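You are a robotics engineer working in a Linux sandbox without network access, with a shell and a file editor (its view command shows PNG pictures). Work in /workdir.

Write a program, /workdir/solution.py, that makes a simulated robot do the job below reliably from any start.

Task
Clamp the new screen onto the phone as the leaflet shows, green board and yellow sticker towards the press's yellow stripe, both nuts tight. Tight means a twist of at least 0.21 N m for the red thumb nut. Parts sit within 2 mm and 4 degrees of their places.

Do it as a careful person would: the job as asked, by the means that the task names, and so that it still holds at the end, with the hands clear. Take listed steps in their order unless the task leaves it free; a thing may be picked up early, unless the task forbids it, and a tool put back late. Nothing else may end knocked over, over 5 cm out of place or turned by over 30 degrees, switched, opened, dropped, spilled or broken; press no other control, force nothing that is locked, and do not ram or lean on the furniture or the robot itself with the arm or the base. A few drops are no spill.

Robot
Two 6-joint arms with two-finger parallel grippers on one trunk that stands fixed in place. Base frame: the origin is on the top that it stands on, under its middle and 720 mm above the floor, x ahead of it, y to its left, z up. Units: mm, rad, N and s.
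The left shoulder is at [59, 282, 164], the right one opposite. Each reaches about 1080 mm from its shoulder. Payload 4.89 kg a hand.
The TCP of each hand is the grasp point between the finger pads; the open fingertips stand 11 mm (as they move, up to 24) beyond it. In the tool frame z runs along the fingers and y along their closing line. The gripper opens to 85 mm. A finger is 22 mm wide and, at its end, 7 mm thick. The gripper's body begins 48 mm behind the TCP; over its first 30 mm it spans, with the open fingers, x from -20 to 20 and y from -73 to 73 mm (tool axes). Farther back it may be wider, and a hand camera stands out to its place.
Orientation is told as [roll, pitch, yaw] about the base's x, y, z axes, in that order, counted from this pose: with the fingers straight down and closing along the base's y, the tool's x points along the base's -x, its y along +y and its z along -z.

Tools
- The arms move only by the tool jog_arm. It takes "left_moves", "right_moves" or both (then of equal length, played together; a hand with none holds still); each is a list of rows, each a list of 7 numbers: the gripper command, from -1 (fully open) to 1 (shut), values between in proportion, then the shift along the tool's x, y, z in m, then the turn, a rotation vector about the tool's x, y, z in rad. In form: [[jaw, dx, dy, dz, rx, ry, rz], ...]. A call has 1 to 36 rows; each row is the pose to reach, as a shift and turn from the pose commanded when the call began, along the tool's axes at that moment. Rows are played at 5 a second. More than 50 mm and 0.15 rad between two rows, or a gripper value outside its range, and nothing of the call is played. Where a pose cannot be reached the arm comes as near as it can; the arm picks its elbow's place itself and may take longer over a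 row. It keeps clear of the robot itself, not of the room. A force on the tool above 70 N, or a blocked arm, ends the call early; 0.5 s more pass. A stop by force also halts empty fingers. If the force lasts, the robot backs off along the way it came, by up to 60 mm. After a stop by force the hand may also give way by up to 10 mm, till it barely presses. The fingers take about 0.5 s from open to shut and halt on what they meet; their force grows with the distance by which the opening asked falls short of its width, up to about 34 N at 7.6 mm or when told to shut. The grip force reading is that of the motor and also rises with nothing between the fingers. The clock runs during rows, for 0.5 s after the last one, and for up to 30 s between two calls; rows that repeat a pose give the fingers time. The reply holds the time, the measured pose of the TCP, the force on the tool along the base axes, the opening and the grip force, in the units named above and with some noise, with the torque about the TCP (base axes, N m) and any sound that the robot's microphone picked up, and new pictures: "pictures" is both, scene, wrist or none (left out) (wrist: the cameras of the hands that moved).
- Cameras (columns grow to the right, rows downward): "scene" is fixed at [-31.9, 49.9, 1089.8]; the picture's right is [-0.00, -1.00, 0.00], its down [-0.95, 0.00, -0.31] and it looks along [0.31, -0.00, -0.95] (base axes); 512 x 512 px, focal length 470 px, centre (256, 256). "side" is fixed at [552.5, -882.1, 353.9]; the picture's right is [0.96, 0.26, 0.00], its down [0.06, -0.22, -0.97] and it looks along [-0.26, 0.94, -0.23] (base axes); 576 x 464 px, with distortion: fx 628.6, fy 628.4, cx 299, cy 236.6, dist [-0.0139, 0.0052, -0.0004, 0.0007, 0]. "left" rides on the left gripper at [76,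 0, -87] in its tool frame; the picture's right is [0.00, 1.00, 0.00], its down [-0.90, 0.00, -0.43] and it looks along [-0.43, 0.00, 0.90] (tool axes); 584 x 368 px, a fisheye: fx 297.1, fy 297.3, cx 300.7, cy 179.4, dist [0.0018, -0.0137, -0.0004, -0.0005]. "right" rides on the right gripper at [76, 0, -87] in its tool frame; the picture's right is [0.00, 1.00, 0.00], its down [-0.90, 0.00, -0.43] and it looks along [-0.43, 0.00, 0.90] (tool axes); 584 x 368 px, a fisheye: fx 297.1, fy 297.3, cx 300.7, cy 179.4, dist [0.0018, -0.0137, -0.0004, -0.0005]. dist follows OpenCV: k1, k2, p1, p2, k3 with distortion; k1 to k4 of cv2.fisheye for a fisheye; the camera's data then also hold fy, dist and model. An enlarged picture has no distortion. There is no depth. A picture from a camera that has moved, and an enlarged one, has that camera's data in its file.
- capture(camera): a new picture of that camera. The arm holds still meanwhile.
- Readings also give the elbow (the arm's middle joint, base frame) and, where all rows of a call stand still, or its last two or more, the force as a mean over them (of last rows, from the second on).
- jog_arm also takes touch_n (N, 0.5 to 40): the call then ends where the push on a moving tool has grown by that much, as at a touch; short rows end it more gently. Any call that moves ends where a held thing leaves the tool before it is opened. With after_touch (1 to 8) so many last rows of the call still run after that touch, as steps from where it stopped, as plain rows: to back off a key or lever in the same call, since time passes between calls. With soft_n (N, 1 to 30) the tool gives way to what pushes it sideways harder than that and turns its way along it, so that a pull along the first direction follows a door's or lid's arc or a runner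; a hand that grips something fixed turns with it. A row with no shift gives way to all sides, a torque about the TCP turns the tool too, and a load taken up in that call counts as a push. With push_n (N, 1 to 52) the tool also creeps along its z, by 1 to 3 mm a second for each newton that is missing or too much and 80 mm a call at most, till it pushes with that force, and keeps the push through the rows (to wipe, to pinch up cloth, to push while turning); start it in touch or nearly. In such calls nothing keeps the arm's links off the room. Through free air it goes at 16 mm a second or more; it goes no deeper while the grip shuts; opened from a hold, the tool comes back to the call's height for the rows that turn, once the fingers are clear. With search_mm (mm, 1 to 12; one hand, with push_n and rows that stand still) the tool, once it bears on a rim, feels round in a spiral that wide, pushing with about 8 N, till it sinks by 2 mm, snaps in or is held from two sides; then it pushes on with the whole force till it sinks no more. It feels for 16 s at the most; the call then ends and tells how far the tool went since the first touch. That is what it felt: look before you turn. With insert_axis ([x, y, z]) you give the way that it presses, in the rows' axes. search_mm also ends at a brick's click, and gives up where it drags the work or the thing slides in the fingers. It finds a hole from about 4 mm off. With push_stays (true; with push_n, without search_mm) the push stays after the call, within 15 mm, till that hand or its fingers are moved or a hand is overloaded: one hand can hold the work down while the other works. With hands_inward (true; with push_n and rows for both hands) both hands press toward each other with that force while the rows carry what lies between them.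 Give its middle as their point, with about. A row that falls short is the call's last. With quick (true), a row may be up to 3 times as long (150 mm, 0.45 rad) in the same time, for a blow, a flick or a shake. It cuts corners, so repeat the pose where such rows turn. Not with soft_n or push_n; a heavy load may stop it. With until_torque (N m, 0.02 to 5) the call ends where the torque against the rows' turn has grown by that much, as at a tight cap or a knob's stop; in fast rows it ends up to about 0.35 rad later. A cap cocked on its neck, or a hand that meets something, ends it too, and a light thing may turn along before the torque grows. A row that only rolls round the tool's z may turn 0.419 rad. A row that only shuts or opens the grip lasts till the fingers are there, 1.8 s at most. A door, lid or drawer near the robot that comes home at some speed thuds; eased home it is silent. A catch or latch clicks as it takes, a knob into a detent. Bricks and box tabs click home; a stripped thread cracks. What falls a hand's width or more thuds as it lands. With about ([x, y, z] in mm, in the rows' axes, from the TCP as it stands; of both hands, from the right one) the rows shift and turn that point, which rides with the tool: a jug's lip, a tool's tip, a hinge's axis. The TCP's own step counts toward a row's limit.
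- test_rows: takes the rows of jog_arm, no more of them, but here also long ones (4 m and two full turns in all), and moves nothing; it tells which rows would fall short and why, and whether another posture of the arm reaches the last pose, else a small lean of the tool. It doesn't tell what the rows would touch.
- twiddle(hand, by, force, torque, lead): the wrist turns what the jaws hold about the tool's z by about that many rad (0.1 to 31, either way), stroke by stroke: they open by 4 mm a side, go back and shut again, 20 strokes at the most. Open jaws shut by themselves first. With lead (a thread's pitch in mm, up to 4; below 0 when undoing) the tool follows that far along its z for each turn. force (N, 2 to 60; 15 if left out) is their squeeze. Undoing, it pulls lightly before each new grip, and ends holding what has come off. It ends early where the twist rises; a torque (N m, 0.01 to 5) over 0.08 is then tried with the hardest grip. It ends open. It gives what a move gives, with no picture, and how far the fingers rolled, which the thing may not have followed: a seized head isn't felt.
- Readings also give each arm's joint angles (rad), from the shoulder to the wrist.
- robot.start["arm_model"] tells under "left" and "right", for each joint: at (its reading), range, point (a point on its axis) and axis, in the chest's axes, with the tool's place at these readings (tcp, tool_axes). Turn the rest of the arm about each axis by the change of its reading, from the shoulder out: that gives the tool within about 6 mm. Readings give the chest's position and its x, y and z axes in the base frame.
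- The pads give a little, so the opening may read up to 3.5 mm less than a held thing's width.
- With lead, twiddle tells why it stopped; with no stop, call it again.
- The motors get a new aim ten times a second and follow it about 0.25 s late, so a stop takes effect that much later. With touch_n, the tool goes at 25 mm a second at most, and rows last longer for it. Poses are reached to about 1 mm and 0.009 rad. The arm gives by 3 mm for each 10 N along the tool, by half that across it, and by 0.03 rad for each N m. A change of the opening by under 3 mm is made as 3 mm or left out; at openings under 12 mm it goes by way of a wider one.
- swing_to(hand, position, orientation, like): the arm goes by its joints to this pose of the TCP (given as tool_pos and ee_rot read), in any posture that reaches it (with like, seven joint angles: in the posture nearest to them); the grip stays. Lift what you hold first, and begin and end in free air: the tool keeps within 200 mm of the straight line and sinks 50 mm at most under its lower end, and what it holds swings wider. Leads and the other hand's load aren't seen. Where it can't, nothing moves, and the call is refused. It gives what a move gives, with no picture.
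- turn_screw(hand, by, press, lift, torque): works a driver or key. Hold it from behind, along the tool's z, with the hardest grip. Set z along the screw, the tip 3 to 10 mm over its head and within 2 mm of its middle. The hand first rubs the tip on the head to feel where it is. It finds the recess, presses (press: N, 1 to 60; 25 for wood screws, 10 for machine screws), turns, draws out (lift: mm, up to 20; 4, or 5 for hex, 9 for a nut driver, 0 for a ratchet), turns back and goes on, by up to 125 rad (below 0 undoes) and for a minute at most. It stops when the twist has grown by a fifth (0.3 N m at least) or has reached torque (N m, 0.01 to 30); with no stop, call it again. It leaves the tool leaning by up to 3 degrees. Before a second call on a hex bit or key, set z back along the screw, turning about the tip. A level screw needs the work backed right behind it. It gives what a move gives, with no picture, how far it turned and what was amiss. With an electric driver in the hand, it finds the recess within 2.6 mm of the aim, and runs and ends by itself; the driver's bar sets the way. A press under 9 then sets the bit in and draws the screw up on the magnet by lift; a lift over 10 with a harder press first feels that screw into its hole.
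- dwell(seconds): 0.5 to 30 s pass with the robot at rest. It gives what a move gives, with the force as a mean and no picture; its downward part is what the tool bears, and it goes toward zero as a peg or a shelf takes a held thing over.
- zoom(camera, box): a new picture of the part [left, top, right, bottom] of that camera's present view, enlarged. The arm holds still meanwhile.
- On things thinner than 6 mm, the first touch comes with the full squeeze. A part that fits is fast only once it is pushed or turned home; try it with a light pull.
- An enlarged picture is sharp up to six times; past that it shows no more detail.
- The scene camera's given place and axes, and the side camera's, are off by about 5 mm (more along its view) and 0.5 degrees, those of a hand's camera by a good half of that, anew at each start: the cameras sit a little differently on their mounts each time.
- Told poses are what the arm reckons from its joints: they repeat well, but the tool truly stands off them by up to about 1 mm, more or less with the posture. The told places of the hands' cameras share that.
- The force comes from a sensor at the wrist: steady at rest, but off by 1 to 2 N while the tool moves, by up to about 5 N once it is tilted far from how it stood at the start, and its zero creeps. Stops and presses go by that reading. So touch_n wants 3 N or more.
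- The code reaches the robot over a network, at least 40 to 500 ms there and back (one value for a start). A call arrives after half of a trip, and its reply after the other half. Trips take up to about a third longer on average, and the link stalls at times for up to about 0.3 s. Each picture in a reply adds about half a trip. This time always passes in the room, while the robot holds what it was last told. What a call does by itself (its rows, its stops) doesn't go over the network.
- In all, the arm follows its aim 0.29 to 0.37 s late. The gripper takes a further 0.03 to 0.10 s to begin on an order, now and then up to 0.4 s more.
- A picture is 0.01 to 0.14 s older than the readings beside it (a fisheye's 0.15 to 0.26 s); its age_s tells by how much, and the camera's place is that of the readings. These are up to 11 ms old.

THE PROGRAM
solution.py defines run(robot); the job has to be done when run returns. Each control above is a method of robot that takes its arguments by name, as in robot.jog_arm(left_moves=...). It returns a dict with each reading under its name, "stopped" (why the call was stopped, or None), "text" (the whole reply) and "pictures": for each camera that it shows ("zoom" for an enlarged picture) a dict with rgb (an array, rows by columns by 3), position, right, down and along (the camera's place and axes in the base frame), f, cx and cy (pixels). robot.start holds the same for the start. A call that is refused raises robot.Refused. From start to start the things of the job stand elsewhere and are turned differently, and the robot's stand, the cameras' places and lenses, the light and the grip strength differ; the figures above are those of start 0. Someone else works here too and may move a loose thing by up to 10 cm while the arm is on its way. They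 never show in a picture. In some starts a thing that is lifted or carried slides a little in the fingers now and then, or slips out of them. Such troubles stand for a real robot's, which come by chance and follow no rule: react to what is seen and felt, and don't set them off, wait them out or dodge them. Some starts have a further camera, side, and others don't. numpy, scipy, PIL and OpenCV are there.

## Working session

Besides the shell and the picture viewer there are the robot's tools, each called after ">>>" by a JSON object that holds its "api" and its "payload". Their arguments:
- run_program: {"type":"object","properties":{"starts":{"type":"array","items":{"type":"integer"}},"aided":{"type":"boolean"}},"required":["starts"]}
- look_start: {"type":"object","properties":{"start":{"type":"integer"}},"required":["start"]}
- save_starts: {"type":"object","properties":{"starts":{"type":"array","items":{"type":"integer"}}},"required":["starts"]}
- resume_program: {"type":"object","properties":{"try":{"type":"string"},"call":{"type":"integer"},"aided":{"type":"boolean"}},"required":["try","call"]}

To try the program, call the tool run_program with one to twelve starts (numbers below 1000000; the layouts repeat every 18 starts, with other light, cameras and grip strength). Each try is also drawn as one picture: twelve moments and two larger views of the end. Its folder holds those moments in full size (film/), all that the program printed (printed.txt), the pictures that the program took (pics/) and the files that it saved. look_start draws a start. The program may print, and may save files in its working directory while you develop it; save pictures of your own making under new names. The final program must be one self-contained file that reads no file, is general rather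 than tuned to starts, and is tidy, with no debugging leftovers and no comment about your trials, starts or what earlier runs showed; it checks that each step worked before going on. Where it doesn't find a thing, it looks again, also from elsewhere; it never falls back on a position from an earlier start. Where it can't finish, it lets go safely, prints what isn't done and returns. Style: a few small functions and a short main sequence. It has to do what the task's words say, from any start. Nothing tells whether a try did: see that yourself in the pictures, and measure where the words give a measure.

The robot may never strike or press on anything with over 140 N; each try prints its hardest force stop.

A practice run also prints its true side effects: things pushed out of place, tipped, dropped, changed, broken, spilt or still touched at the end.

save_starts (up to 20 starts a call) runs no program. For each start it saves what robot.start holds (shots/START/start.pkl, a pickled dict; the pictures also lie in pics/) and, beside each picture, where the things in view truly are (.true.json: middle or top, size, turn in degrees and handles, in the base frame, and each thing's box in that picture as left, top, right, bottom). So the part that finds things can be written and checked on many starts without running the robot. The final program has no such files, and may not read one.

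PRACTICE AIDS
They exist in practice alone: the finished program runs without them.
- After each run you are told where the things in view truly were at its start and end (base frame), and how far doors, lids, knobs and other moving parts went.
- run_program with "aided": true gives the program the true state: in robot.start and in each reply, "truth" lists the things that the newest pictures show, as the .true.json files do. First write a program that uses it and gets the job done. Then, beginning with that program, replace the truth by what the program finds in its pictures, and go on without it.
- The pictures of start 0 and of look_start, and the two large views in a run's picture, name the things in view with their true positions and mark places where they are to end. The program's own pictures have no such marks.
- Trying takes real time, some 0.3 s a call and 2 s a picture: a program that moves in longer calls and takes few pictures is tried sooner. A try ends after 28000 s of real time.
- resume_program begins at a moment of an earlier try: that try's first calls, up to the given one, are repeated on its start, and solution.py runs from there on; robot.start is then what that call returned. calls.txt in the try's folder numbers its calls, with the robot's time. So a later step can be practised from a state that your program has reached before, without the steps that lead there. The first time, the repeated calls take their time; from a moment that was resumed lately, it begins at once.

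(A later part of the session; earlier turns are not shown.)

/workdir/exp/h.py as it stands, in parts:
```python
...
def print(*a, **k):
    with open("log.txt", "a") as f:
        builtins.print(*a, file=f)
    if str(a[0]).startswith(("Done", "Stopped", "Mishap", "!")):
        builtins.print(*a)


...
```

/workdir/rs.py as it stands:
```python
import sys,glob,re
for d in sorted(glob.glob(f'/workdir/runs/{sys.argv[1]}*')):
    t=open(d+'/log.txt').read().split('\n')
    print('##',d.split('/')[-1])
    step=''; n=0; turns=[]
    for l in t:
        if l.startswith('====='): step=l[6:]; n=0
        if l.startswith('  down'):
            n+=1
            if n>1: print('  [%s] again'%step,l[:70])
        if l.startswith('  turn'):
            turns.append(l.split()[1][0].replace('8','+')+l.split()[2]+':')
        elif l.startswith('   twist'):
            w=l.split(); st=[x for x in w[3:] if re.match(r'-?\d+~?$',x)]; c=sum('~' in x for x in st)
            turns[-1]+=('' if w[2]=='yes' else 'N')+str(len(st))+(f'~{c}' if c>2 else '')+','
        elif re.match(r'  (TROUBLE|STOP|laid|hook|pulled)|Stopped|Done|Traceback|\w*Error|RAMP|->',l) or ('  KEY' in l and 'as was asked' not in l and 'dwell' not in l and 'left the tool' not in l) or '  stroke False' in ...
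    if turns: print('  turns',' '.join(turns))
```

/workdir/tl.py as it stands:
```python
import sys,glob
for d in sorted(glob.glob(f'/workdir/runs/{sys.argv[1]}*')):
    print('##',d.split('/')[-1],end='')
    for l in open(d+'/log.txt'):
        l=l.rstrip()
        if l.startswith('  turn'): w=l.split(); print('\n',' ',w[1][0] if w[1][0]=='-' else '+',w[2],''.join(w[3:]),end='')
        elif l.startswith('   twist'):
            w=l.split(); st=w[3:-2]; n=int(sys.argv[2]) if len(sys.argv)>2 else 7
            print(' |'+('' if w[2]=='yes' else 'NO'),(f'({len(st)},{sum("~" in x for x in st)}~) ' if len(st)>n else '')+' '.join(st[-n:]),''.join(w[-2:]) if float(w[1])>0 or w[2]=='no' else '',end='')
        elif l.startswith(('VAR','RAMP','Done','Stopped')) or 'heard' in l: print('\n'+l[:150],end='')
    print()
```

>>> {"api": "run_program", "payload": {"starts": [19,30,22,25,33,32], "aided": true}}

```text
start 19: the program ran to its end; ended at 2452 s after 1174 calls; force stops 0; side effects: none; picture: runs/051_start19/film.png
truly, at the start (base frame, mm): red press pad middle [92.0, 172.0, 3.0], turned 124.0 degrees; white phone body middle [307.0, 189.0, 4.0], turned -171.0 degrees; new phone screen middle [418.0, 16.0, 10.0], turned -93.0 degrees; blue press pad middle [98.0, -126.0, 3.0], turned -66.0 degrees; gold pressure bar middle [327.0, 9.0, 5.0], turned -93.0 degrees; white collar middle [340.0, -131.0, 5.0], turned 58.0 degrees; white collar middle [403.0, -218.0, 5.0], turned -81.0 degrees; red thumb nut middle [185.0, -174.0, 8.0], turned -113.0 degrees; red thumb nut middle [285.0, -177.0, 8.0], turned -58.0 degrees; screen press leaflet middle [574.0, 10.0, 133.0], turned -90.0 degrees; small white monitor middle [455.0, -435.0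, 43.0], turned -90.0 degrees; monitor rest middle [455.0, -435.0, 9.0], turned -90.0 degrees; black thumb nut middle [373.0, -330.0, 8.0], turned -90.0 degrees; short orange spacer middle [380.0, -407.0, 10.0], turned -90.0 degrees; long black spacer middle [380.0, -475.0, 28.0], turned -90.0 degrees; black thumb nut middle [315.0, -330.0, 8.0], turned -90.0 degrees
truly, at the end (base frame, mm): red press pad middle [218.0, 9.0, 19.0], turned 89.0 degrees; white phone body middle [218.0, 8.0, 26.0], turned -91.0 degrees; new phone screen middle [218.0, 9.0, 30.0], turned -91.0 degrees; blue press pad middle [218.0, 9.0, 35.0], turned -91.0 degrees; gold pressure bar middle [218.0, 9.0, 43.0], turned -91.0 degrees; white collar middle [216.0, -77.0, 52.0], turned -94.0 degrees; white collar middle [220.0, 94.0, 52.0], turned -37.0 degrees; red thumb nut middle [220.0, 95.0, 64.0], turned -24.0 degrees; red thumb nut middle [216.0, -77.0, 64.0], turned 60.0 degrees
Stopped: the nuts did not get tight. Not done: tighten the nuts.

start 30: the program ran to its end; ended at 1165 s after 609 calls; force stops 0; side effects: none; picture: runs/051_start30/film.png
truly, at the start (base frame, mm): red press pad middle [393.0, 331.0, 3.0], turned -90.0 degrees; white phone body middle [220.0, 395.0, 4.0], turned 129.0 degrees; new phone screen middle [468.0, 70.0, 10.0], turned -89.0 degrees; blue press pad middle [127.0, -105.0, 3.0], turned 164.0 degrees; gold pressure bar middle [378.0, 21.0, 5.0], turned -84.0 degrees; white collar middle [365.0, 195.0, 5.0], turned 28.0 degrees; white collar middle [337.0, -150.0, 5.0], turned 18.0 degrees; red thumb nut middle [175.0, 116.0, 8.0], turned -1.0 degrees; red thumb nut middle [466.0, -171.0, 8.0], turned 89.0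 degrees; screen press leaflet middle [623.0, -21.0, 133.0], turned -92.0 degrees; small white monitor middle [505.0, -385.0, 43.0], turned -90.0 degrees; black thumb nut middle [423.0, -280.0, 8.0], turned -90.0 degrees; monitor rest middle [505.0, -385.0, 9.0], turned -90.0 degrees; short orange spacer middle [430.0, -357.0, 10.0], turned -90.0 degrees; black thumb nut middle [365.0, -280.0, 8.0], turned -90.0 degrees; long black spacer middle [430.0, -425.0, 28.0], turned -90.0 degrees
truly, at the end (base frame, mm): red press pad middle [272.0, 60.0, 19.0], turned -90.0 degrees; white phone body middle [272.0, 61.0, 26.0], turned -90.0 degrees; new phone screen middle [272.0, 60.0, 30.0], turned -90.0 degrees; blue press pad middle [272.0, 60.0, 35.0], turned 90.0 degrees; gold pressure bar middle [272.0, 59.0, 43.0], turned -90.0 degrees; white collar middle [272.0, -25.0, 52.0], turned -48.0 degrees; white collar middle [273.0, 146.0, 53.0], turned -132.0 degrees; red thumb nut middle [271.0, -26.0, 64.0], turned -142.0 degrees; red thumb nut middle [272.0, 146.0, 65.0], turned -39.0 degrees
Done: the screen is clamped and both nuts are tight.

start 22: the program ran to its end; ended at 1156 s after 561 calls; force stops 0; side effects: none; picture: runs/051_start22/film.png
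truly, at the start (base frame, mm): red press pad middle [76.0, 137.0, 3.0], turned -51.0 degrees; white phone body middle [367.0, 285.0, 4.0], turned -67.0 degrees; new phone screen middle [423.0, -19.0, 10.0], turned -89.0 degrees; blue press pad middle [107.0, -113.0, 3.0], turned -86.0 degrees; gold pressure bar middle [342.0, 161.0, 5.0], turned 178.0 degrees; white collar middle [371.0, 92.0, 5.0], turned 42.0 degrees; white collar middle [319.0, 73.0, 5.0], turned 157.0 degrees; red thumb nut middle [414.0, -214.0, 8.0], turned 76.0 degrees; red thumb nut middle [353.0, -158.0, 8.0], turned 17.0 degrees; screen press leaflet middle [575.0, -16.0, 133.0], turned -93.0 degrees; black thumb nut middle [373.0, -330.0, 8.0], turned -90.0 degrees; small white monitor middle [455.0, -435.0, 43.0], turned -90.0 degrees; black thumb nut middle [315.0, -330.0, 8.0], turned -90.0 degrees; keypad mobile leaflet middle [459.0, 740.0, 133.0], turned -90.0 degrees; monitor rest middle [455.0, -435.0, 9.0], turned -90.0 degrees; short orange spacer middle [380.0, -407.0, 10.0], turned -90.0 degrees
truly, at the end (base frame, mm): red press pad middle [221.0, 7.0, 19.0], turned -92.0 degrees; white phone body middle [221.0, 7.0, 26.0], turned -92.0 degrees; new phone screen middle [221.0, 7.0, 30.0], turned -91.0 degrees; blue press pad middle [221.0, 7.0, 35.0], turned -91.0 degrees; gold pressure bar middle [220.0, 6.0, 43.0], turned 88.0 degrees; white collar middle [217.0, -79.0, 52.0], turned -157.0 degrees; white collar middle [224.0, 93.0, 53.0], turned -45.0 degrees; red thumb nut middle [219.0, -79.0, 64.0], turned -8.0 degrees; red thumb nut middle [224.0, 93.0, 64.0], turned 136.0 degrees
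Done: the screen is clamped and both nuts are tight.

start 25: the program ran to its end; ended at 1781 s after 1125 calls; force stops 0; side effects: none; picture: runs/051_start25/film.png
truly, at the start (base frame, mm): red press pad middle [245.0, 274.0, 3.0], turned -60.0 degrees; white phone body middle [162.0, 69.0, 4.0], turned 79.0 degrees; new phone screen middle [460.0, 63.0, 10.0], turned -87.0 degrees; blue press pad middle [266.0, -162.0, 3.0], turned 109.0 degrees; gold pressure bar middle [361.0, -20.0, 5.0], turned -90.0 degrees; white collar middle [426.0, -91.0, 5.0], turned 88.0 degrees; white collar middle [44.0, -114.0, 5.0], turned -26.0 degrees; red thumb nut middle [365.0, -167.0, 8.0], turned 46.0 degrees; red thumb nut middle [441.0, -170.0, 8.0], turned -167.0 degrees; screen press leaflet middle [613.0, 69.0, 133.0], turned -92.0 degrees; black thumb nut middle [423.0, -280.0, 8.0], turned -90.0 degrees; small white monitor middle [505.0, -385.0, 43.0], turned -90.0 degrees; black thumb nut middle [365.0, -280.0, 8.0], turned -90.0 degrees; short orange spacer middle [430.0, -357.0, 10.0], turned -90.0 degrees; monitor rest middle [505.0, -385.0, 9.0], turned -90.0 degrees; gold board clamp middle [305.0, -280.0, 4.0], turned -90.0 degrees
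truly, at the end (base frame, mm): red press pad middle [271.0, 58.0, 19.0], turned -90.0 degrees; white phone body middle [270.0, 58.0, 26.0], turned -90.0 degrees; new phone screen middle [271.0, 58.0, 30.0], turned -90.0 degrees; blue press pad middle [271.0, 57.0, 35.0], turned 90.0 degrees; gold pressure bar middle [271.0, 59.0, 43.0], turned -91.0 degrees; white collar middle [271.0, 144.0, 52.0], turned -138.0 degrees; white collar middle [270.0, -28.0, 52.0], turned -177.0 degrees; red thumb nut middle [271.0, 144.0, 64.0], turned 162.0 degrees; red thumb nut middle [270.0, -28.0, 64.0], turned -150.0 degrees
Stopped: the nuts did not get tight. Not done: tighten the nuts.

start 33: the program ran to its end; ended at 1299 s after 685 calls; force stops 0; side effects: none; picture: runs/051_start33/film.png
truly, at the start (base frame, mm): red press pad middle [210.0, 303.0, 3.0], turned -73.0 degrees; white phone body middle [381.0, 252.0, 4.0], turned -22.0 degrees; new phone screen middle [419.0, -8.0, 10.0], turned -96.0 degrees; blue press pad middle [147.0, -187.0, 3.0], turned 90.0 degrees; gold pressure bar middle [325.0, 61.0, 5.0], turned -91.0 degrees; white collar middle [136.0, 71.0, 5.0], turned -17.0 degrees; white collar middle [403.0, -213.0, 5.0], turned 106.0 degrees; red thumb nut middle [405.0, 100.0, 8.0], turned 127.0 degrees; red thumb nut middle [327.0, -115.0, 8.0], turned 65.0 degrees; screen press leaflet middle [574.0, 10.0, 133.0], turned -90.0 degrees; black thumb nut middle [373.0, -330.0, 8.0], turned -90.0 degrees; small white monitor middle [455.0, -435.0, 43.0], turned -90.0 degrees; black thumb nut middle [315.0, -330.0, 8.0], turned -90.0 degrees; monitor rest middle [455.0, -435.0, 9.0], turned -90.0 degrees; short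 orange spacer middle [380.0, -407.0, 10.0], turned -90.0 degrees; long black spacer middle [380.0, -475.0, 28.0], turned -90.0 degrees
truly, at the end (base frame, mm): red press pad middle [221.0, 9.0, 19.0], turned -90.0 degrees; white phone body middle [221.0, 9.0, 26.0], turned -90.0 degrees; new phone screen middle [221.0, 9.0, 30.0], turned -90.0 degrees; blue press pad middle [221.0, 10.0, 35.0], turned 90.0 degrees; gold pressure bar middle [221.0, 9.0, 43.0], turned -90.0 degrees; white collar middle [221.0, -76.0, 52.0], turned 148.0 degrees; white collar middle [222.0, 95.0, 53.0], turned -180.0 degrees; red thumb nut middle [221.0, 95.0, 65.0], turned -74.0 degrees; red thumb nut middle [221.0, -77.0, 64.0], turned -157.0 degrees
Done: the screen is clamped and both nuts are tight.

start 32: the program ran to its end; ended at 1852 s after 943 calls; force stops 0; side effects: none; picture: runs/051_start32/film.png
truly, at the start (base frame, mm): red press pad middle [204.0, 342.0, 3.0], turned -60.0 degrees; white phone body middle [372.0, 296.0, 4.0], turned 175.0 degrees; new phone screen middle [357.0, 64.0, 10.0], turned -80.0 degrees; blue press pad middle [13.0, -134.0, 3.0], turned 148.0 degrees; gold pressure bar middle [291.0, 185.0, 5.0], turned -6.0 degrees; white collar middle [331.0, -278.0, 5.0], turned -76.0 degrees; white collar middle [336.0, -64.0, 5.0], turned 85.0 degrees; red thumb nut middle [244.0, -174.0, 8.0], turned 142.0 degrees; red thumb nut middle [339.0, -201.0, 8.0], turned 172.0 degrees; screen press leaflet middle [579.0, -66.0, 133.0], turned -91.0 degrees; black thumb nut middle [373.0, -330.0, 8.0], turned -90.0 degrees
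truly, at the end (base frame, mm): red press pad middle [217.0, 11.0, 19.0], turned -93.0 degrees; white phone body middle [217.0, 11.0, 26.0], turned -93.0 degrees; new phone screen middle [217.0, 11.0, 30.0], turned -94.0 degrees; blue press pad middle [217.0, 11.0, 35.0], turned 86.0 degrees; gold pressure bar middle [217.0, 12.0, 43.0], turned -94.0 degrees; white collar middle [223.0, 97.0, 53.0], turned 11.0 degrees; white collar middle [211.0, -74.0, 52.0], turned -72.0 degrees; red thumb nut middle [212.0, -74.0, 64.0], turned -44.0 degrees; red thumb nut middle [222.0, 97.0, 64.0], turned 19.0 degrees
Mishap: the right arm stopped in row 13 (right hand): the held thing left the tool; the commanded pose is now the measured one.
Mishap: the fingers met something beside the red pad.
Mishap: the fingers met something beside the blue pad.
Mishap: the blue pad is not in the fingers.
Mishap: the blue pad is not in the fingers.
Done: the screen is clamped and both nuts are tight.
```

```bash
cd /workdir; python3 rs.py 051 | cut -c1-900
```

```text
## 051_start19
  [collar 554.7] again   down True [0.24 0.14 -0.24 | 0.41 1.14 -0.05] [-0.5 -0.7  2.5] [0.04
Stopped: the nuts did not get tight. Not done: tighten the nuts.
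  turns -0.53:30~3,1,1, +0.77:N36, -0.04:8,1,1, +0.23:10,N10,3, --0.01:7,1,1, +-0.11:1,N7,5, --0.15:8,1,1, +0.12:1,N7,4, --0.03:8,1,1, +-0.01:1,N7,4, -0.17:8,1,1, +-0.02:1,N7,4, --0.15:8,1,1, +0.03:1,N7,1, -0.06:8,1,1, +0.06:1,N7,1, --0.1:8,1,1, +-0.16:1,N7,1, --0.01:1,1,8, +-0.22:1,N7,2, --0.08:1,N6,1, +0.06:1,N7,1, --0.06:9,2,1, +0.14:1,N7,4, -0.03:7,1,1, +0.07:1,N7,2, --0.03:1,1,9, +0.2:1,N7,1,
## 051_start22
  [thumb nut 776.2] again   down False [0.50 -0.27 7.09 | 0.07 -0.94 -0.05] [-0.4  0.4  1. ] [-0
Done: the screen is clamped and both nuts are tight.
  turns -0.48:N31, +0.36:3,3,1, --0.21:2,3,1, +-0.1:3,2,1, --0.12:2,2,1,
## 051_start25
Stopped: the nuts did not get tight. Not done: tighten the nuts.
  turns -0.66:N33, +1.33:N31, -0.33:2,1,1, +0.54:25,N10,7, -0.4:3,2,1, +0.07:1,N7,3, -0.31:3,2,1, +0.05:1,N7,6, -0.16:3,2,1, +-0.07:1,N7,5, -0.39:3,1,1, +0.24:1,N7,4, -0.46:3,1,1, +-0.06:1,N7,3, -0.27:3,2,1, +0.28:1,N7,5, -0.46:3,2,1, +0.16:1,N7,4, -0.25:3,2,1, +0.34:1,N7,5, -0.34:3,2,1, +0.12:1,N7,4, -0.63:3,2,1, +0.28:1,N7,6, -0.19:3,2,1, +0.29:1,N7,6, -0.27:3,2,1, +0.09:1,N7,5,
## 051_start30
  [red pad 148.6] again   down True [1.40 -0.39 -0.44 | 0.00 -0.01 0.18] [-0.6 -0.2  3.4] [ 0.
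  [pressure bar 429.1] again   down False [0.92 -0.48 35.85 | -0.47 -0.11 0.19] [ 0.1  0.  -1.5] [0
  [pressure bar 429.1] again   down False [0.65 -0.29 10.07 | 0.18 0.28 0.04] [ 0.1 -0.2 -2.1] [-0.
  [pressure bar 429.1] again   down True [-1.22 -0.34 -0.07 | -0.12 -0.05 0.03] [0.3 0.6 0.4] [-0.1
Done: the screen is clamped and both nuts are tight.
  turns -0.09:N35, +0.86:20,1,1, --0.87:1,2,1, +0.5:2,2,1, --0.75:1,1,1, +0.73:2,2,1,
## 051_start32
[red pad 225.8]  STOP 79 jog_arm stopped in row 13 (right hand): the held thing left the tool; the commanded pose is now the measured one
[red pad 225.8]  KEY 79 jog_arm heard thud
[red pad 225.8]  TROUBLE the right arm stopped in row 13 (right hand): the held thing left the tool; the commanded pose is now the measured one s
[red pad 225.8]  plan right 33 0
[red pad 225.8]  hook [-0.14 -0.40 -0.48 | 0.11 -0.23 -0.04] [0.5 0.6 0.5]
[red pad 225.8]  pulled [-0.53 129.81 0.02 | 0.23 0.23 -0.04] [ 0.4 -0.2  0.6]
[red pad 225.8]  TROUBLE the fingers met something beside the red pad None
[red pad 225.8]  plan left 52 -30
[blue pad 562.4]  KEY 226 jog_arm left hand out of reach, approached as far as the arm can row 5 (row 5: the arm would meet the robot's body; shor
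[blue pad 562.4]  TROUBLE the fingers met something beside the blue pad None
[blue pad 562.4]  STOP 268 jog_arm stopped in row 4 (right hand): the held thing left the tool; the commanded pose is now the measured one
[blue pad 562.4]  TROUBLE the blue pad is not in the fingers None
[blue pad 562.4]  plan right 64 0
[blue pad 562.4]  plan right 37 0
[blue pad 562.4]  STOP 302 jog_arm stopped in row 4 (right hand): the held thing left the tool; the commanded pose is now the measured one
[blue pad 562.4]  KEY 302 jog_arm heard thud
[blue pad 562.4]  TROUBLE the blue pad is not in the fingers None
[blue pad 562.4]  plan right 78 15
[blue pad 562.4]  plan right 48 0
[pressure bar 903.4]  plan left 31 0
Done: the screen is clamped and both nuts are tight.
  turns -0.24:N35, +1.03:N31, --0.49:5,1,1, +0.36:7,N10,2, --0.07:50~11,3,1, +0.4:9,4,2, --0.39:8,1,1, +0.33:8,1,1, --0.39:9,1,1,
## 051_start33
  [blue pad 327.8] again   down False [-0.38 -0.16 1.99 | -0.02 0.43 -0.13] [ 0.3  0.2 -0.2] [0
  [blue pad 327.8] again   down True [0.33 -0.20 -0.03 | 0.06 0.15 -0.09] [0.9 0.2 3.5] [-0.05 
Done: the screen is clamped and both nuts are tight.
  turns -0.86:N31, +0.89:23,1,1, -0.12:3,2,1, +0.65:9,1,1, -0.28:2,1,1, +0.78:1,N7,1, -0.31:3,1,1, +0.84:1,4,1, -0.11:4,1,1, +0.8:1,3,1,
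```

```bash
cd /workdir && python3 tl.py 051_start19 12 | cut -c1-250; python3 tl.py 051_start25 12 | cut -c1-250
```

```text
## 051_start19
   - 0.53 [316,290] | (30,3~) 3 0 -1 2 -1~ -1~ 22 9~ 26 26 25 39 [158,291] | -27  | 39 [155,291]
   + 0.77 [155,291] |NO (36,0~) 9 10 9 9 10 12 12 10 11 13 10 9 [155,111]
   - 0.04 [155,111] | 30 22 19 16 15 7 -4 59 [154,111] | -34  | 55 [154,111]
   + 0.23 [154,111] | 11 11 7 16 11 17 14 19 15 56 [154,68] |NO -4 2 -12 -10 -11 -13 -11 -9 -13 -13 [154,84] | 14 14 38 [154,68]
   - -0.01 [154,68] | 31 20 17 19 7 3 36 [154,68] | -47  | 71 [154,68]
   + -0.11 [154,68] | 45 [154,68] |NO -12 -8 -3 -9 -10 -11 -6 [154,81] | 17 16 16 16 46 [154,68]
   - -0.15 [154,68] | 26 23 18 20 13 4 26 45 [154,68] | -24  | 52 [154,68]
   + 0.12 [153,68] | 41 [153,68] |NO -11 -13 -10 -14 -12 -14 -12 [153,81] | 17 13 29 45 [153,68]
   - -0.03 [153,68] | 30 26 19 19 17 13 -3 55 [153,68] | -31  | 54 [153,68]
   + -0.01 [153,68] | 48 [153,68] |NO -12 -10 -5 -14 -10 -13 -6 [153,82] | 12 18 17 43 [153,68]
   - 0.17 [153,68] | 31 26 23 17 17 10 0 49 [153,68] | -48  | 54 [153,68]
   + -0.02 [153,68] | 47 [153,68] |NO -13 -13 -10 -10 -10 -10 -7 [153,81] | 22 11 24 48 [153,68]
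   - -0.15 [153,68] | 31 28 23 20 18 11 -1 43 [153,68] | -51  | 57 [153,68]
   + 0.03 [153,68] | 47 [153,68] |NO -13 -13 -7 -6 -1 3 -15 [153,71] | 59 [153,68]
   - 0.06 [153,68] | 33 26 25 15 15 8 -2 40 [152,68] | -49  | 54 [152,68]
   + 0.06 [152,68] | 46 [152,68] |NO -11 -14 -12 -14 -7 -4 -1 [152,72] | 49 [152,68]
   - -0.1 [152,68] | 28 19 21 17 13 4 19 42 [152,68] | -54  | 56 [152,68]
   + -0.16 [152,68] | 45 [152,68] |NO -17 -10 -8 -8 -2 -4 -18 [152,71] | 63 [152,68]
   - -0.01 [152,68] | 39 [152,68] | -23  | 32 25 23 17 11 2 8 48 [152,68]
   + -0.22 [152,68] | 47 [152,67] |NO -8 -15 -13 -15 -6 -4 -6 [152,75] | 19 37 [152,68]
   - -0.08 [152,68] | 39 [152,68] |NO -19 -19 -9 -5 0 2 [152,68] | 50 [152,68]
   + 0.06 [152,68] | 46 [152,67] |NO -13 -15 -11 -10 -6 2 -10 [152,71] | 60 [152,67]
   - -0.06 [152,68] | 31 25 25 22 21 12 2 30 58 [151,68] | -9~ -46  | 66 [152,68]
   + 0.14 [152,68] | 44 [152,67] |NO -11 -15 -9 -12 -14 -12 -15 [152,81] | 13 15 15 43 [152,67]
   - 0.03 [152,68] | 27 21 14 8 6 18 38 [151,67] | -42  | 60 [151,67]
   + 0.07 [151,67] | 48 [151,67] |NO -14 -6 -12 -3 -6 -4 -5 [151,74] | 19 46 [151,67]
   - -0.03 [151,67] | 35 [151,67] | -24  | 33 29 21 21 19 7 1 32 52 [151,67]
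   + 0.2 [151,67] | 47 [151,67] |NO -13 -10 -8 -6 2 -3 -11 [151,71] | 75 [151,67]
Stopped: the nuts did not get tight. Not done: tighten the nuts.
## 051_start25
   - 0.66 [115,191] |NO (33,0~) 2 2 5 12 11 12 20 25 20 23 14 12 [311,191]
   + 1.33 [311,191] |NO (31,0~) 4 5 4 5 6 4 6 6 6 9 8 7 [306,14]
   - 0.33 [306,14] | 3 55 [306,14] | -25  | 58 [302,14]
   + 0.54 [302,14] | (25,0~) 12 11 10 19 16 16 12 14 16 19 17 80 [302,253] |NO -16 -17 -3 1 -10 -13 -16 -8 -7 -16 [302,273] | 18 18 15 15 19 10 80 [302,253]
   - 0.4 [302,253] | 10 -1 70 [302,253] | -1 -37  | 69 [302,253]
   + 0.07 [302,253] | 38 [302,253] |NO -12 -15 -14 -2 -18 -11 -13 [302,268] | 13 11 42 [302,253]
   - 0.31 [302,253] | 1 -3 67 [302,253] | -5 -33  | 69 [302,253]
   + 0.05 [302,253] | 46 [302,253] |NO -7 -11 -11 -10 -5 -3 -10 [302,268] | 19 18 23 19 23 36 [302,253]
   - 0.16 [302,253] | 9 3 55 [301,253] | -5 -44  | 56 [301,253]
   + -0.07 [301,253] | 44 [301,253] |NO -19 -10 -10 -10 -13 -9 -8 [301,268] | 16 15 11 30 40 [301,253]
   - 0.39 [301,253] | 15 6 42 [301,253] | -47  | 69 [302,253]
   + 0.24 [301,253] | 42 [301,253] |NO -16 -17 -17 -12 -2 -7 -6 [301,268] | 9 19 21 35 [301,253]
   - 0.46 [301,253] | 15 2 38 [301,253] | -32  | 65 [302,253]
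   + -0.06 [301,253] | 43 [301,253] |NO -13 -13 -7 -15 -17 -14 -8 [301,268] | 14 11 41 [301,253]
   - 0.27 [301,253] | 3 5 67 [301,253] | -11 -43  | 61 [301,253]
   + 0.28 [301,253] | 42 [301,253] |NO -18 -13 -12 -7 -11 -4 -12 [301,268] | 16 14 18 31 37 [301,253]
   - 0.46 [301,253] | -3 -10 57 [301,253] | -5 -40  | 64 [301,253]
   + 0.16 [301,253] | 42 [301,253] |NO -15 -7 -13 -12 -14 -6 -12 [301,268] | 13 16 20 42 [301,253]
   - 0.25 [301,253] | 14 10 59 [301,253] | -6 -35  | 59 [301,253]
   + 0.34 [301,253] | 43 [301,253] |NO -15 -16 -8 -7 -7 -9 -6 [301,268] | 18 16 14 33 38 [301,253]
   - 0.34 [301,253] | 11 12 59 [301,253] | -14 -55  | 64 [301,253]
   + 0.12 [301,253] | 43 [301,253] |NO -5 -3 -4 -8 -8 -6 -9 [301,268] | 18 12 10 37 [301,253]
   - 0.63 [301,253] | 13 2 69 [301,253] | -18 -32  | 78 [301,253]
   + 0.28 [301,253] | 42 [301,253] |NO -13 -14 -15 -10 -8 -11 -18 [301,268] | 22 16 18 20 15 41 [301,253]
   - 0.19 [301,253] | 7 -14 58 [301,253] | -15 -43  | 64 [301,253]
   + 0.29 [301,253] | 42 [301,253] |NO -20 -10 -15 -15 -5 -11 -3 [301,268] | 15 21 21 20 19 41 [301,253]
   - 0.27 [301,253] | 10 14 72 [301,253] | -18 -45  | 74 [301,253]
   + 0.09 [301,253] | 43 [301,253] |NO -15 -8 -16 -10 -8 -9 -1 [301,268] | 14 16 17 20 39 [301,253]
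Stopped: the nuts did not get tight. Not done: tighten the nuts.
```

```bash
cd /workdir && awk '/===== thumb nut/,/  turn /' runs/051_start25/log.txt | grep -E '=====|down|stroke|  nut|seated|  turn' | cut -c1-140 | head -50
```

```text
===== thumb nut 436.0
  down False [0.36 0.14 7.45 | -0.04 -0.54 0.35] [ 0.1  0.5 -2.6] [ 0.04 -0.02  0.02]
  seated [0.01 0.20 7.83 | 0.03 -0.35 -0.00] 0.85
  seated [0.00 0.09 7.66 | -0.08 -0.32 0.00] 0.82
  nut [-0.39 -0.82 7.71 | -0.01 0.01 -89.85] 0.81 7.5
  stroke True 5.5 [-0.6  0.2 -0.3] [-0.04 -0.09 -0.02] [2]
  nut [-0.34 -0.63 6.70 | -0.00 0.02 -89.83] 0.83 6.41
  stroke True 5.5 [-0.5  0.6  0. ] [-0.08 -0.04  0.  ] [48]
  nut [-0.36 -0.65 5.50 | -0.01 0.01 -89.85] 0.88 5.31
  stroke True 5.5 [-0.9  3.7  0. ] [ 0.   -0.1   0.02] [94]
  nut [-0.37 -0.60 4.79 | -0.00 0.00 -89.84] 0.8 4.22
  stroke True 5.5 [-0.5  0.2  0.1] [-0.03 -0.08 -0.03] [139]
  nut [-0.63 -0.55 3.77 | -0.01 0.02 -89.82] 0.83 3.12
  stroke True 5.5 [-0.4  5.3  0.2] [-0.05 -0.05  0.03] [189]
  nut [-0.34 -0.81 2.28 | -0.00 0.02 -89.83] 0.87 2.03
  stroke True 5.5 [-1.6  1.1  2.8] [-0.09  0.02  0.03] [235]
  nut [-0.63 -0.77 1.15 | -0.01 0.02 -89.83] 0.86 0.94
  stroke True 0.79 [-1.   0.6  0.7] [-0.1  -0.07  0.01] [191]
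  nut [-0.40 -0.84 0.99 | -0.01 0.01 -89.84] 0.82 0.78
===== thumb nut 560.2
  down False [0.20 -0.26 7.75 | -0.35 -0.74 0.26] [ 2.   0.9 -1.2] [-0.07 -0.01  0.02]
  seated [-0.16 0.10 7.82 | -0.14 -0.31 0.00] 0.92
  seated [-0.27 0.15 7.97 | -0.24 -0.26 0.00] 0.88
  nut [0.30 0.44 7.87 | -0.00 0.01 90.24] 0.89 7.5
  stroke True 5.5 [-1.7  4.3  0. ] [-0.11 -0.08  0.02] [70, 191]
  nut [0.38 0.47 6.82 | 0.00 0.01 90.23] 0.88 6.41
  stroke True 5.5 [-1.1  2.9  3. ] [-0.06  0.05  0.02] [115, 191]
  nut [0.60 0.50 5.66 | 0.00 0.01 90.25] 0.87 5.31
  stroke True 5.5 [-1.1  3.8  0.6] [-0.05 -0.04  0.03] [160, 191]
  nut [0.87 0.52 4.62 | -0.00 -0.00 90.26] 0.82 4.22
  stroke True 5.5 [-1.8  4.9 -0.1] [-0.07 -0.16  0.01] [205, 191]
  nut [0.76 0.33 3.69 | -0.00 0.01 90.25] 0.87 3.12
  stroke True 5.5 [-2.6  4.   2.5] [-0.06 -0.02  0.  ] [250, 191]
  nut [0.98 0.33 2.58 | -0.00 0.01 90.26] 0.86 2.03
  stroke True 5.5 [-2.1  3.   3.1] [ 0.08 -0.05  0.02] [295, 191]
  nut [0.77 0.16 1.40 | -0.00 0.01 90.25] 0.81 0.94
  stroke True 3.14 [-4.9  0.4  3.8] [-0.09 -0.05  0.01] [115, 191]
  nut [1.13 -0.10 0.52 | 0.00 0.00 90.25] 0.77 0.31
  seated [-0.06 0.14 0.43 | 0.23 -0.54 -0.00] 0.8
  nut [0.54 0.50 0.66 | 0.00 0.01 90.31] 0.77 0.43
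  turn -86.0 0.66 [115, 191]
```

```bash
cd /workdir && cat > cum.py <<'E'
import sys,glob,re
for d in sorted(sum([glob.glob(f'/workdir/runs/{a}*') for a in sys.argv[1:]],[])):
    print('##',d.split('/')[-1],end=' ')
    cum=[None,None]; last=[None,None]; k=-1; n=0
    def upd(i,a,exp):
        if cum[i] is None: cum[i]=exp
        else:
            dlt=(last[i]-a-exp+180)%360-180+exp; cum[i]+=dlt
        last[i]=a
    for l in open(d+'/log.txt'):
        if l.startswith('===== thumb'): k+=1
        m=re.search(r'\[([\d, ]+)\]$',l.strip())
        if l.startswith('  stroke') and m:
            a=[int(x) for x in m.group(1).split(',')]; t=float(l.split()[2])*57.3
            if k==0: upd(0,a[-1],t)
            elif len(a)==2: upd(0,a[1],0); upd(1,a[0],t)
        if l.startswith('  turn'):
            i=int(l.split()[1][0]=='-'); n+=1
            if n<9: print('\n   ','+-'[i],l.split()[2],end=' ')
            if len(l.split())>7 and n<9: print(l[:140],end='')
        if l.startswith('   twist') and m and n<9:
            a=[int(x) for x in m.group(1).split(',')]; w=l.split()
            upd(0,a[1],60*(i==0 and float(w[1])>0)); upd(1,a[0],60*(i==1 and float(w[1])>0))
            print('|',w[2],' '.join(w[3:-2][-5:]),f'({cum[0]:.0f},{cum[1]:.0f})',end=' ')
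    print()
E
python3 cum.py 051 | cut -c1-220
```

```text
## 051_start19 
    - 0.53 | yes 9~ 26 26 25 39 (1937,2237) | yes -27 (1937,2236) | yes 39 (1937,2240) 
    + 0.77 | no 10 11 13 10 9 (2117,2240) 
    - 0.04 | yes 16 15 7 -4 59 (2117,2241) | yes -34 (2117,2241) | yes 55 (2117,2241) 
    + 0.23 | yes 17 14 19 15 56 (2160,2241) | no -13 -11 -9 -13 -13 (2144,2241) | yes 14 14 38 (2160,2241) 
    - -0.01 | yes 17 19 7 3 36 (2160,2241) | yes -47 (2160,2241) | yes 71 (2160,2241) 
    + -0.11 | yes 45 (2160,2241) | no -3 -9 -10 -11 -6 (2147,2241) | yes 17 16 16 16 46 (2160,2241) 
    - -0.15 | yes 20 13 4 26 45 (2160,2241) | yes -24 (2160,2241) | yes 52 (2160,2241) 
    + 0.12 | yes 41 (2160,2242) | no -10 -14 -12 -14 -12 (2147,2242) | yes 17 13 29 45 (2160,2242) 
## 051_start22 
    - 0.48 | no -7~ -2 -1 -2 -6~ (1927,2262) 
    + 0.36 | yes 8~ -7 40 (2162,2356) | yes 32 15 -21 (2161,2356) | yes 54 (2161,2355) 
    - -0.21 | yes 13 71 (2161,2359) | yes 19 -10 -39 (2161,2359) | yes 73 (2161,2359) 
    + -0.1 | yes -7 31 58 (2161,2359) | yes -18 -41 (2160,2359) | yes 73 (2161,2359) 
    - -0.12 | yes 10 64 (2161,2359) | yes 6 -27 (2161,2359) | yes 65 (2161,2359) 
## 051_start25 
    - 0.66 | no 25 20 23 14 12 (1926,2234) 
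    + 1.33 | no 6 6 9 8 7 (2103,2239) 
    - 0.33 | yes 3 55 (2103,2239) | yes -25 (2103,2239) | yes 58 (2103,2243) 
    + 0.54 | yes 14 16 19 17 80 (2224,2243) | no -13 -16 -8 -7 -16 (2204,2243) | yes 15 15 19 10 80 (2224,2243) 
    - 0.4 | yes 10 -1 70 (2224,2243) | yes -1 -37 (2224,2243) | yes 69 (2224,2243) 
    + 0.07 | yes 38 (2224,2243) | no -14 -2 -18 -11 -13 (2209,2243) | yes 13 11 42 (2224,2243) 
    - 0.31 | yes 1 -3 67 (2224,2243) | yes -5 -33 (2224,2243) | yes 69 (2224,2243) 
    + 0.05 | yes 46 (2224,2243) | no -11 -10 -5 -3 -10 (2209,2243) | yes 18 23 19 23 36 (2224,2243) 
## 051_start30 
    - 0.09 | no 26 27 26 30 30 (1936,2249) 
    + 0.86 | yes 22 24 31 32 38 (2024,2249) | yes -27 (2023,2249) | yes 43 (2026,2249) 
    - -0.87 | yes 43 (2026,2253) | yes -12 -27 (2026,2253) | yes 39 (2026,2253) 
    + 0.5 | yes 31 44 (2027,2253) | yes -20 -27 (2025,2253) | yes 40 (2028,2253) 
    - -0.75 | yes 39 (2028,2253) | yes -20 (2028,2253) | yes 38 (2028,2254) 
    + 0.73 | yes 10 47 (2030,2254) | yes -18 -32 (2029,2254) | yes 44 (2031,2254) 
## 051_start32 
    - 0.24 | no 22 32 27 28 29 (1942,2238) 
    + 1.03 | no 2 3 2 6 -1 (2123,2212) 
    - -0.49 | yes 6 10 6~ 10~ 42 (2123,2222) | yes -21 (2123,2221) | yes 52 (2123,2224) 
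    + 0.36 | yes 7 5 10 11 38 (2159,2202) | no -10 -5 -9 -2 -2 (2148,2202) | yes 7 45 (2159,2202) 
    - -0.07 | yes 9 3 -9 13 66 (2149,2318) | yes 5~ -14 -40 (2149,2318) | yes 46 (2149,2318) 
    + 0.4 | yes 19 18 16~ 20 37 (2158,2317) | yes 13~ 0 -8 -26 (2155,2316) | yes 26 42 (2158,2314) 
    - -0.39 | yes 17 13 -1 -9 36 (2158,2313) | yes -41 (2158,2313) | yes 51 (2158,2313) 
    + 0.33 | yes 17 8 5 -10 41 (2158,2313) | yes -30 (2158,2313) | yes 53 (2158,2313) 
## 051_start33 
    - 0.86 | no 6 5 7 11 9 (1924,2239) 
    + 0.89 | yes 26 31 32 31 35 (2029,2239) | yes -27 (2028,2239) | yes 42 (2032,2239) 
    - 0.12 | yes 33 29 37 (2032,2249) | yes -18 -24 (2032,2248) | yes 45 (2032,2251) 
    + 0.65 | yes 14 0 15 32 45 (2034,2251) | yes -34 (2034,2251) | yes 52 (2037,2251) 
    - 0.28 | yes -17 39 (2038,2252) | yes -34 (2038,2251) | yes 40 (2038,2254) 
    + 0.78 | yes 44 (2038,2255) | no -9 -9 4 9 -8 (2038,2254) | yes 64 (2042,2254) 
    - 0.31 | yes 0 6 48 (2042,2257) | yes -23 (2042,2256) | yes 52 (2042,2260) 
    + 0.84 | yes 46 (2043,2260) | yes -3 7 7 -23 (2043,2260) | yes 67 (2045,2260) 
```

```bash
cd /workdir && for s in 15 4; do echo "## $s"; awk '/===== thumb nut/,0' runs/041_start$s/log.txt | grep -E '=====|down|stroke|  nut|  turn' | sed 's/| [^]]*\]/]/' | awk '/stroke/{printf " S%s%s%s",$3,$(NF-1),$NF; next} /  nut/{printf " n%s",$4; next} {print "\n" substr($0,1,170)}'; done; cat exp/t5.py exp/v.py; head -30 runs/049_start4/log.txt | cut -c1-200
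```

```text
## 15

===== thumb nut 480.2

  down False [-0.48 -0.33 7.67 ] [-0.1 -0.8 -0.1] [0.05 0.   0.  ]
 n7.56 S5.50.02][33] n6.45 S5.50.04][78] n5.37 S5.50.02][124] n4.38 S5.50.02][169] n3.28 S5.50.02][215] n2.13 S5.50.01][260] n0.95 S3.140.02][80] n0.13
===== thumb nut 608.9

  down False [0.53 -0.53 16.31 ] [-0.5 -0.6  0.2] [-0.02 -0.02 -0.01]

  down False [-0.45 -0.20 16.91 ] [0.4 0.3 0.1] [0.01 0.01 0.  ]

  down False [1.48 -0.46 6.67 ] [-2.  -0.8 -0.5] [-0.02  0.    0.  ]
 n7.70 S5.5[133,80] n6.57 S5.5[178,79] n5.58 S5.5[223,79] n4.53 S5.5[268,79] n3.54 S5.5[313,79] n2.37 S5.5[358,79] n1.29 S3.14[179,79] n0.59 n0.55
  turn -86.0 0.29 1.59 0.55 [178, 79] [87, 79] 2/2 3/2 3/2 4/2 4/2 4/2 3/2 3/2 4/2 4/2 4/4~ 4/4~ 3/3~ 2/2~ 5/4~ 4/3~ 4/3~ 3/3~ 3/4~ 3/4~
 n0.43
  turn 86.0 0.29 1.6 0.43 [87, 79] [87, 348] 3/2 3/2 3/2 2/2 4/2 3/2 2/3 3/2 3/3~ 2/3~ 2/3~ 3/3~ 1/3~ -4/4~ 4/3~ 3/3~ 6/4~ 1/3~ 4/3~ 4/2~
 n0.24
  turn -86.0 0.3 1.59 0.24 [88, 348] [356, 13] 6/3 4/2 4/3 3/3 6/3 5/5 -2/5~ 7/8~ 1/6~ 7/3~ 7/5~ 8/4~ 9/4~ 12/1~ 8/1~ 13/-2~ 12/4~ 17/5~ 9/3~ 9/1~ 5/-0~ -4/-1~
 n0.25
  turn 86.0 0.29 1.35 0.25 [350, 13] [356, 299] 4/6~ 1/7~ 3/2~ 7/2 6/1 8/-1~ 5/6 1/10~ 10/7 12/-1~ 12/4 9/2~ 26/6 14/-0 23/-0 15/-2 17/4~ 20/-1~ 11/-2~ 13/-2~ 16/-4~ 12/-
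 n0.31
  turn -86.0 0.29 0.08 0.31 [357, 299] [357, 300] 42/-2~
 n0.18
  turn 86.0 0.29 1.6 0.18 [358, 300] [68, 237] 10/-0 5/10~ 7/-1~ 1/-1 2/-0~ -15/-1~ 5/-1 7/-0~ 13/-0 11/2 7/-3~ 17/-0 12/-4~ 7/-2~ 17/-2~ 15/-1~ 4/-3 22/-1~ 12/-1~ 21/-1 
 n0.18
  turn -86.0 0.29 0.99 0.18 [60, 229] [38, 245] 8/-4~ 14/-1 4/-0~ 12/-0~ 9/1~ 9/-0~ 7/-1~ 11/-0~ 3/-0~ -3/-0~ -4/-1~ 9/-0~ 17/0~ 27/-0~ 46/-0~
 n-0.10
  turn 86.0 0.29 1.6 -0.1 [95, 285] [77, 193] 9/-0~ 9/2 2/-0~ 12/5~ 4/-0~ 8/-3~ 6/-2~ -13/-1~ 12/-1 13/5~ 10/-3 9/-1 19/1~ 7/-1 10/-1~ 8/11~ 4/-3~ 1/-5 6/-1~ 4/-0~ 27/-0~
 n0.28
  turn -86.0 0.29 1.19 0.28 [61, 216] [34, 286] 6/-0~ 4/-1 13/-2 12/-1 9/-2 12/-0~ 6/-2~ 5/-1~ 6/7~ 1/-3~ -8/-1~ 14/-0~ 23/-1~ 28/-1~ 14/-1~ 25/-0~ 10/-2~ 17/-1~ 24/-1~ 3
 n0.02
  turn 86.0 0.29 1.6 0.02 [40, 287] [149, 186] 14/3 14/11~ 22/1 24/0~ 18/0~ 20/-0~ 14/-1 17/-0 17/-3~ 22/-4~ 26/-0 18/-3~ 24/12~ 21/-3~ 11/-2~ 14/-1 10/10~ 10/2~ 13/6~ 12
 n0.81
  turn -86.0 0.29 0.79 0.81 [150, 187] [149, 187] 21/1 19/4 17/6 10/5 10/-1 5/-0~ -4/-2 -27/-1~ -11/0~ 25/1~ 21/-0~ 27/-0~ 32/-1~
 n-0.06
  turn 86.0 0.3 1.04 -0.06 [150, 187] [150, 188] -9/-5~ -22/-2~ 5/-1 25/-1 16/-2~ 19/-4~ 6/0 5/10~ 3/5~ 16/-1 -4/-2 -6/-1 -15/-0 -10/-1 47/-1~
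 n0.86
  turn -86.0 0.3 0.08 0.86 [150, 187] [150, 187] 39/2
 n0.03
  turn 86.0 0.29 0.27 0.03 [150, 187] [150, 187] 4/3 2/2 26/2 59/1
## 4

===== thumb nut 657.3

  down False [-0.43 0.10 8.48 ] [ 0.6 -0.9  0.3] [0.12 0.05 0.  ]
 n7.69 S5.50.04][290] n6.41 S5.50.03][335] n5.66 S5.50.03][18] n4.52 S5.50.06][62] n3.13 S5.50.03][103] n2.19 S5.50.05][148] n1.11 S3.140.04][328] n0.70
===== thumb nut 837.1

  down False [-0.31 0.34 16.36 ] [ 0.1 -0.6 -0.3] [ 0.07 -0.01  0.01]

  down False [-0.11 0.19 7.88 ] [ 0.6 -0.4 -1.9] [ 0.14  0.07 -0.14]
 n7.91 S5.5[155,328] n6.90 S5.5[200,328] n5.73 S5.5[246,328] n4.84 S5.5[291,328] n3.68 S5.5[336,328] n2.68 S5.5[20,328] n1.48 S3.14[200,328] n0.60 n0.83
  turn -86.0 0.35 1.6 0.83 [200, 328] [108, 328] 5/6 3/6~ 3/6~ 3/6 2/7~ 5/6~ 3/6~ 4/6~ 1/5~ 4/6~ 3/6~ 4/6~ 4/6~ 2/6~ 3/6~ 3/6~ 3/6~ 3/5~ 1/6~ 2/6~
 n0.60
  turn 86.0 0.35 1.59 0.6 [108, 328] [108, 237] 0/5~ 1/6 0/5 0/5~ 1/6 -1/5~ -2/6~ 0/6 0/6 -1/6 2/3 1/4 1/3 1/3 3/3 2/3 5/3 7/3 9/3 10/4
 n0.51
  turn -86.0 0.35 1.55 0.51 [108, 237] [45, 237] 5/6 6/6~ 11/6~ 11/6~ 15/6 14/5~ 14/4 20/4 12/7~ 15/4 23/2 21/3 24/4 19/5 25/3 10/5 25/4 22/0 18/5 15/1 23/3~ 20/5~ 18/4 1
 n0.42
  turn 86.0 0.35 0.31 0.42 [45, 237] [46, 221] 11/2 24/7~ 27/7 25/6~ 29/7~ 16/5~ 47/2
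 n0.34
  turn -86.0 0.35 0.06 0.34 [45, 221] [42, 221] 43/6
 n0.44
  turn 86.0 0.35 0.36 0.44 [42, 222] [42, 219] 6/2 3/-0~ -13/6~ 27/0~ 50/0~


def dang(a, b):
    return (a - b + 180) % 360 - 180


def back(job, seat, by, ramp=False):
    arm = job.arm
    job.wind_up(seat, job.reach_nut(seat))
    arm.roll(STROKE - by)
    k = int(seat[0, 3] > 0); y0 = TRUTH(arm.reply)[k]; z0 = job.robot.dwell(seconds=0.5)[f"{arm.side}_torque"][2]
    arm.jaws(0); arm.move(raised(arm.aim, -1.5)); out = []
    for _ in range(25 * ramp):
        arm.roll(arm.twist + 0.03); y = TRUTH(arm.reply)[k]
        out.append(f"{(arm.read('torque')[2] - z0) * 100:.0f}/{dang(y, y0)}")
        if abs(dang(y, y0)) > 5: break
    arm.roll(STROKE, PITCH)
    arm.jaws(42)
    print("RAMP", k, " ".join(out[-6:]), "->", TRUTH(arm.reply))


def tighten(job):
    seats = [s for _, s in job.placed[:-3:-1]]
    if LIFT: back(job, seats[1], LIFT)
    for n in range(CYCLES):
        print("VAR", n)
        try:
            _tighten(job)
        except Trouble as t:
            print("Stopped", t); return
        back(job, seats[1], 4.6, True); back(job, seats[0], 2.2, True)


Job.tighten = tighten

LIFT, CYCLES = 2.4, 4
state /workdir/runs/041_start4/state_9.pkl 445
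  press [-0.08 0.13 -0.06 | -0.02 -0.01 -0.15] 0.92
  seated [-0.16 -0.09 0.92 | 0.28 -0.13 -0.00] 0.82
  nut [-0.01 -0.00 0.82 | 0.01 -0.00 89.88] 0.74 0.92
RAMP 0  -> [148, 328]
  press [-0.16 -0.02 -0.08 | -0.02 -0.02 -0.05] 0.92
  seated [-0.19 -0.17 1.98 | 0.05 -0.32 -0.00] 0.85
  nut [0.02 0.24 2.06 | -0.01 0.00 89.95] 0.82 1.98
RAMP 0  -> [90, 328]
  press [0.06 0.25 -0.08 | -0.03 -0.01 -0.09] 0.92
  seated [0.03 -0.16 2.52 | 0.15 -0.25 -0.00] 0.89
  nut [0.15 0.44 2.68 | -0.00 0.01 90.02] 0.87 2.52
RAMP 0  -> [42, 328]
  press [-0.23 -0.14 0.12 | -0.01 -0.02 0.07] 0.93
  seated [-0.32 0.01 1.02 | -0.17 0.40 -0.00] 0.83
  nut [0.35 0.18 0.85 | 0.00 -0.00 -90.05] 0.71 1.02
  turn 1 4.28 0.85 [42, 328] [42, 83] 3 3 3 3 3 2 4 5 4 5 3 6 5 4 4 4 4 5 6 7 3 6 5 6 4 6 4 5 7 10 13 18 17 21 21 21 25 26 30 31 37
  press [-0.23 0.60 0.00 | -0.00 -0.01 -0.03] 0.93
  seated [0.01 -0.05 -0.26 | 0.23 -0.45 -0.00] 0.74
  nut [0.46 -0.28 -0.28 | -0.01 0.01 -90.01] 0.71 -0.26
  turn 1 0.41 -0.28 [42, 83] [42, 80] 17 14 -3 39
SIDE 574
STACK [('pad', [16.0, 22.0], 0, -90.0), ('body', [22.0, 30.0], 0, -90.0), ('screen', [28.0, 32.0], 0, -90.0), ('pad', [32.0, 41.0], 1, -90.0), ('bar', [37.0, 52.0], 1, 90.0), ('collar', [51.0, 61.0], 
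  press [0.01 -0.04 0.02 | -0.00 -0.01 -0.02] 0.93
  seated [0.02 -0.03 -0.21 | 0.50 -0.37 -0.00] 0.79
  nut [0.65 -0.09 -0.36 | -0.01 0.01 -89.99] 0.66 -0.21
RAMP 1 -22/1 -24/2 -21/4 -20/6 -> [42, 131]
  press [0.20 -0.01 0.07 | -0.00 -0.01 0.02] 0.93
  seated [-0.09 -0.02 0.10 | 0.40 -0.46 -0.00] 0.74
  nut [0.41 0.12 -0.16 | -0.01 0.01 -90.00] 0.69 0.1
```

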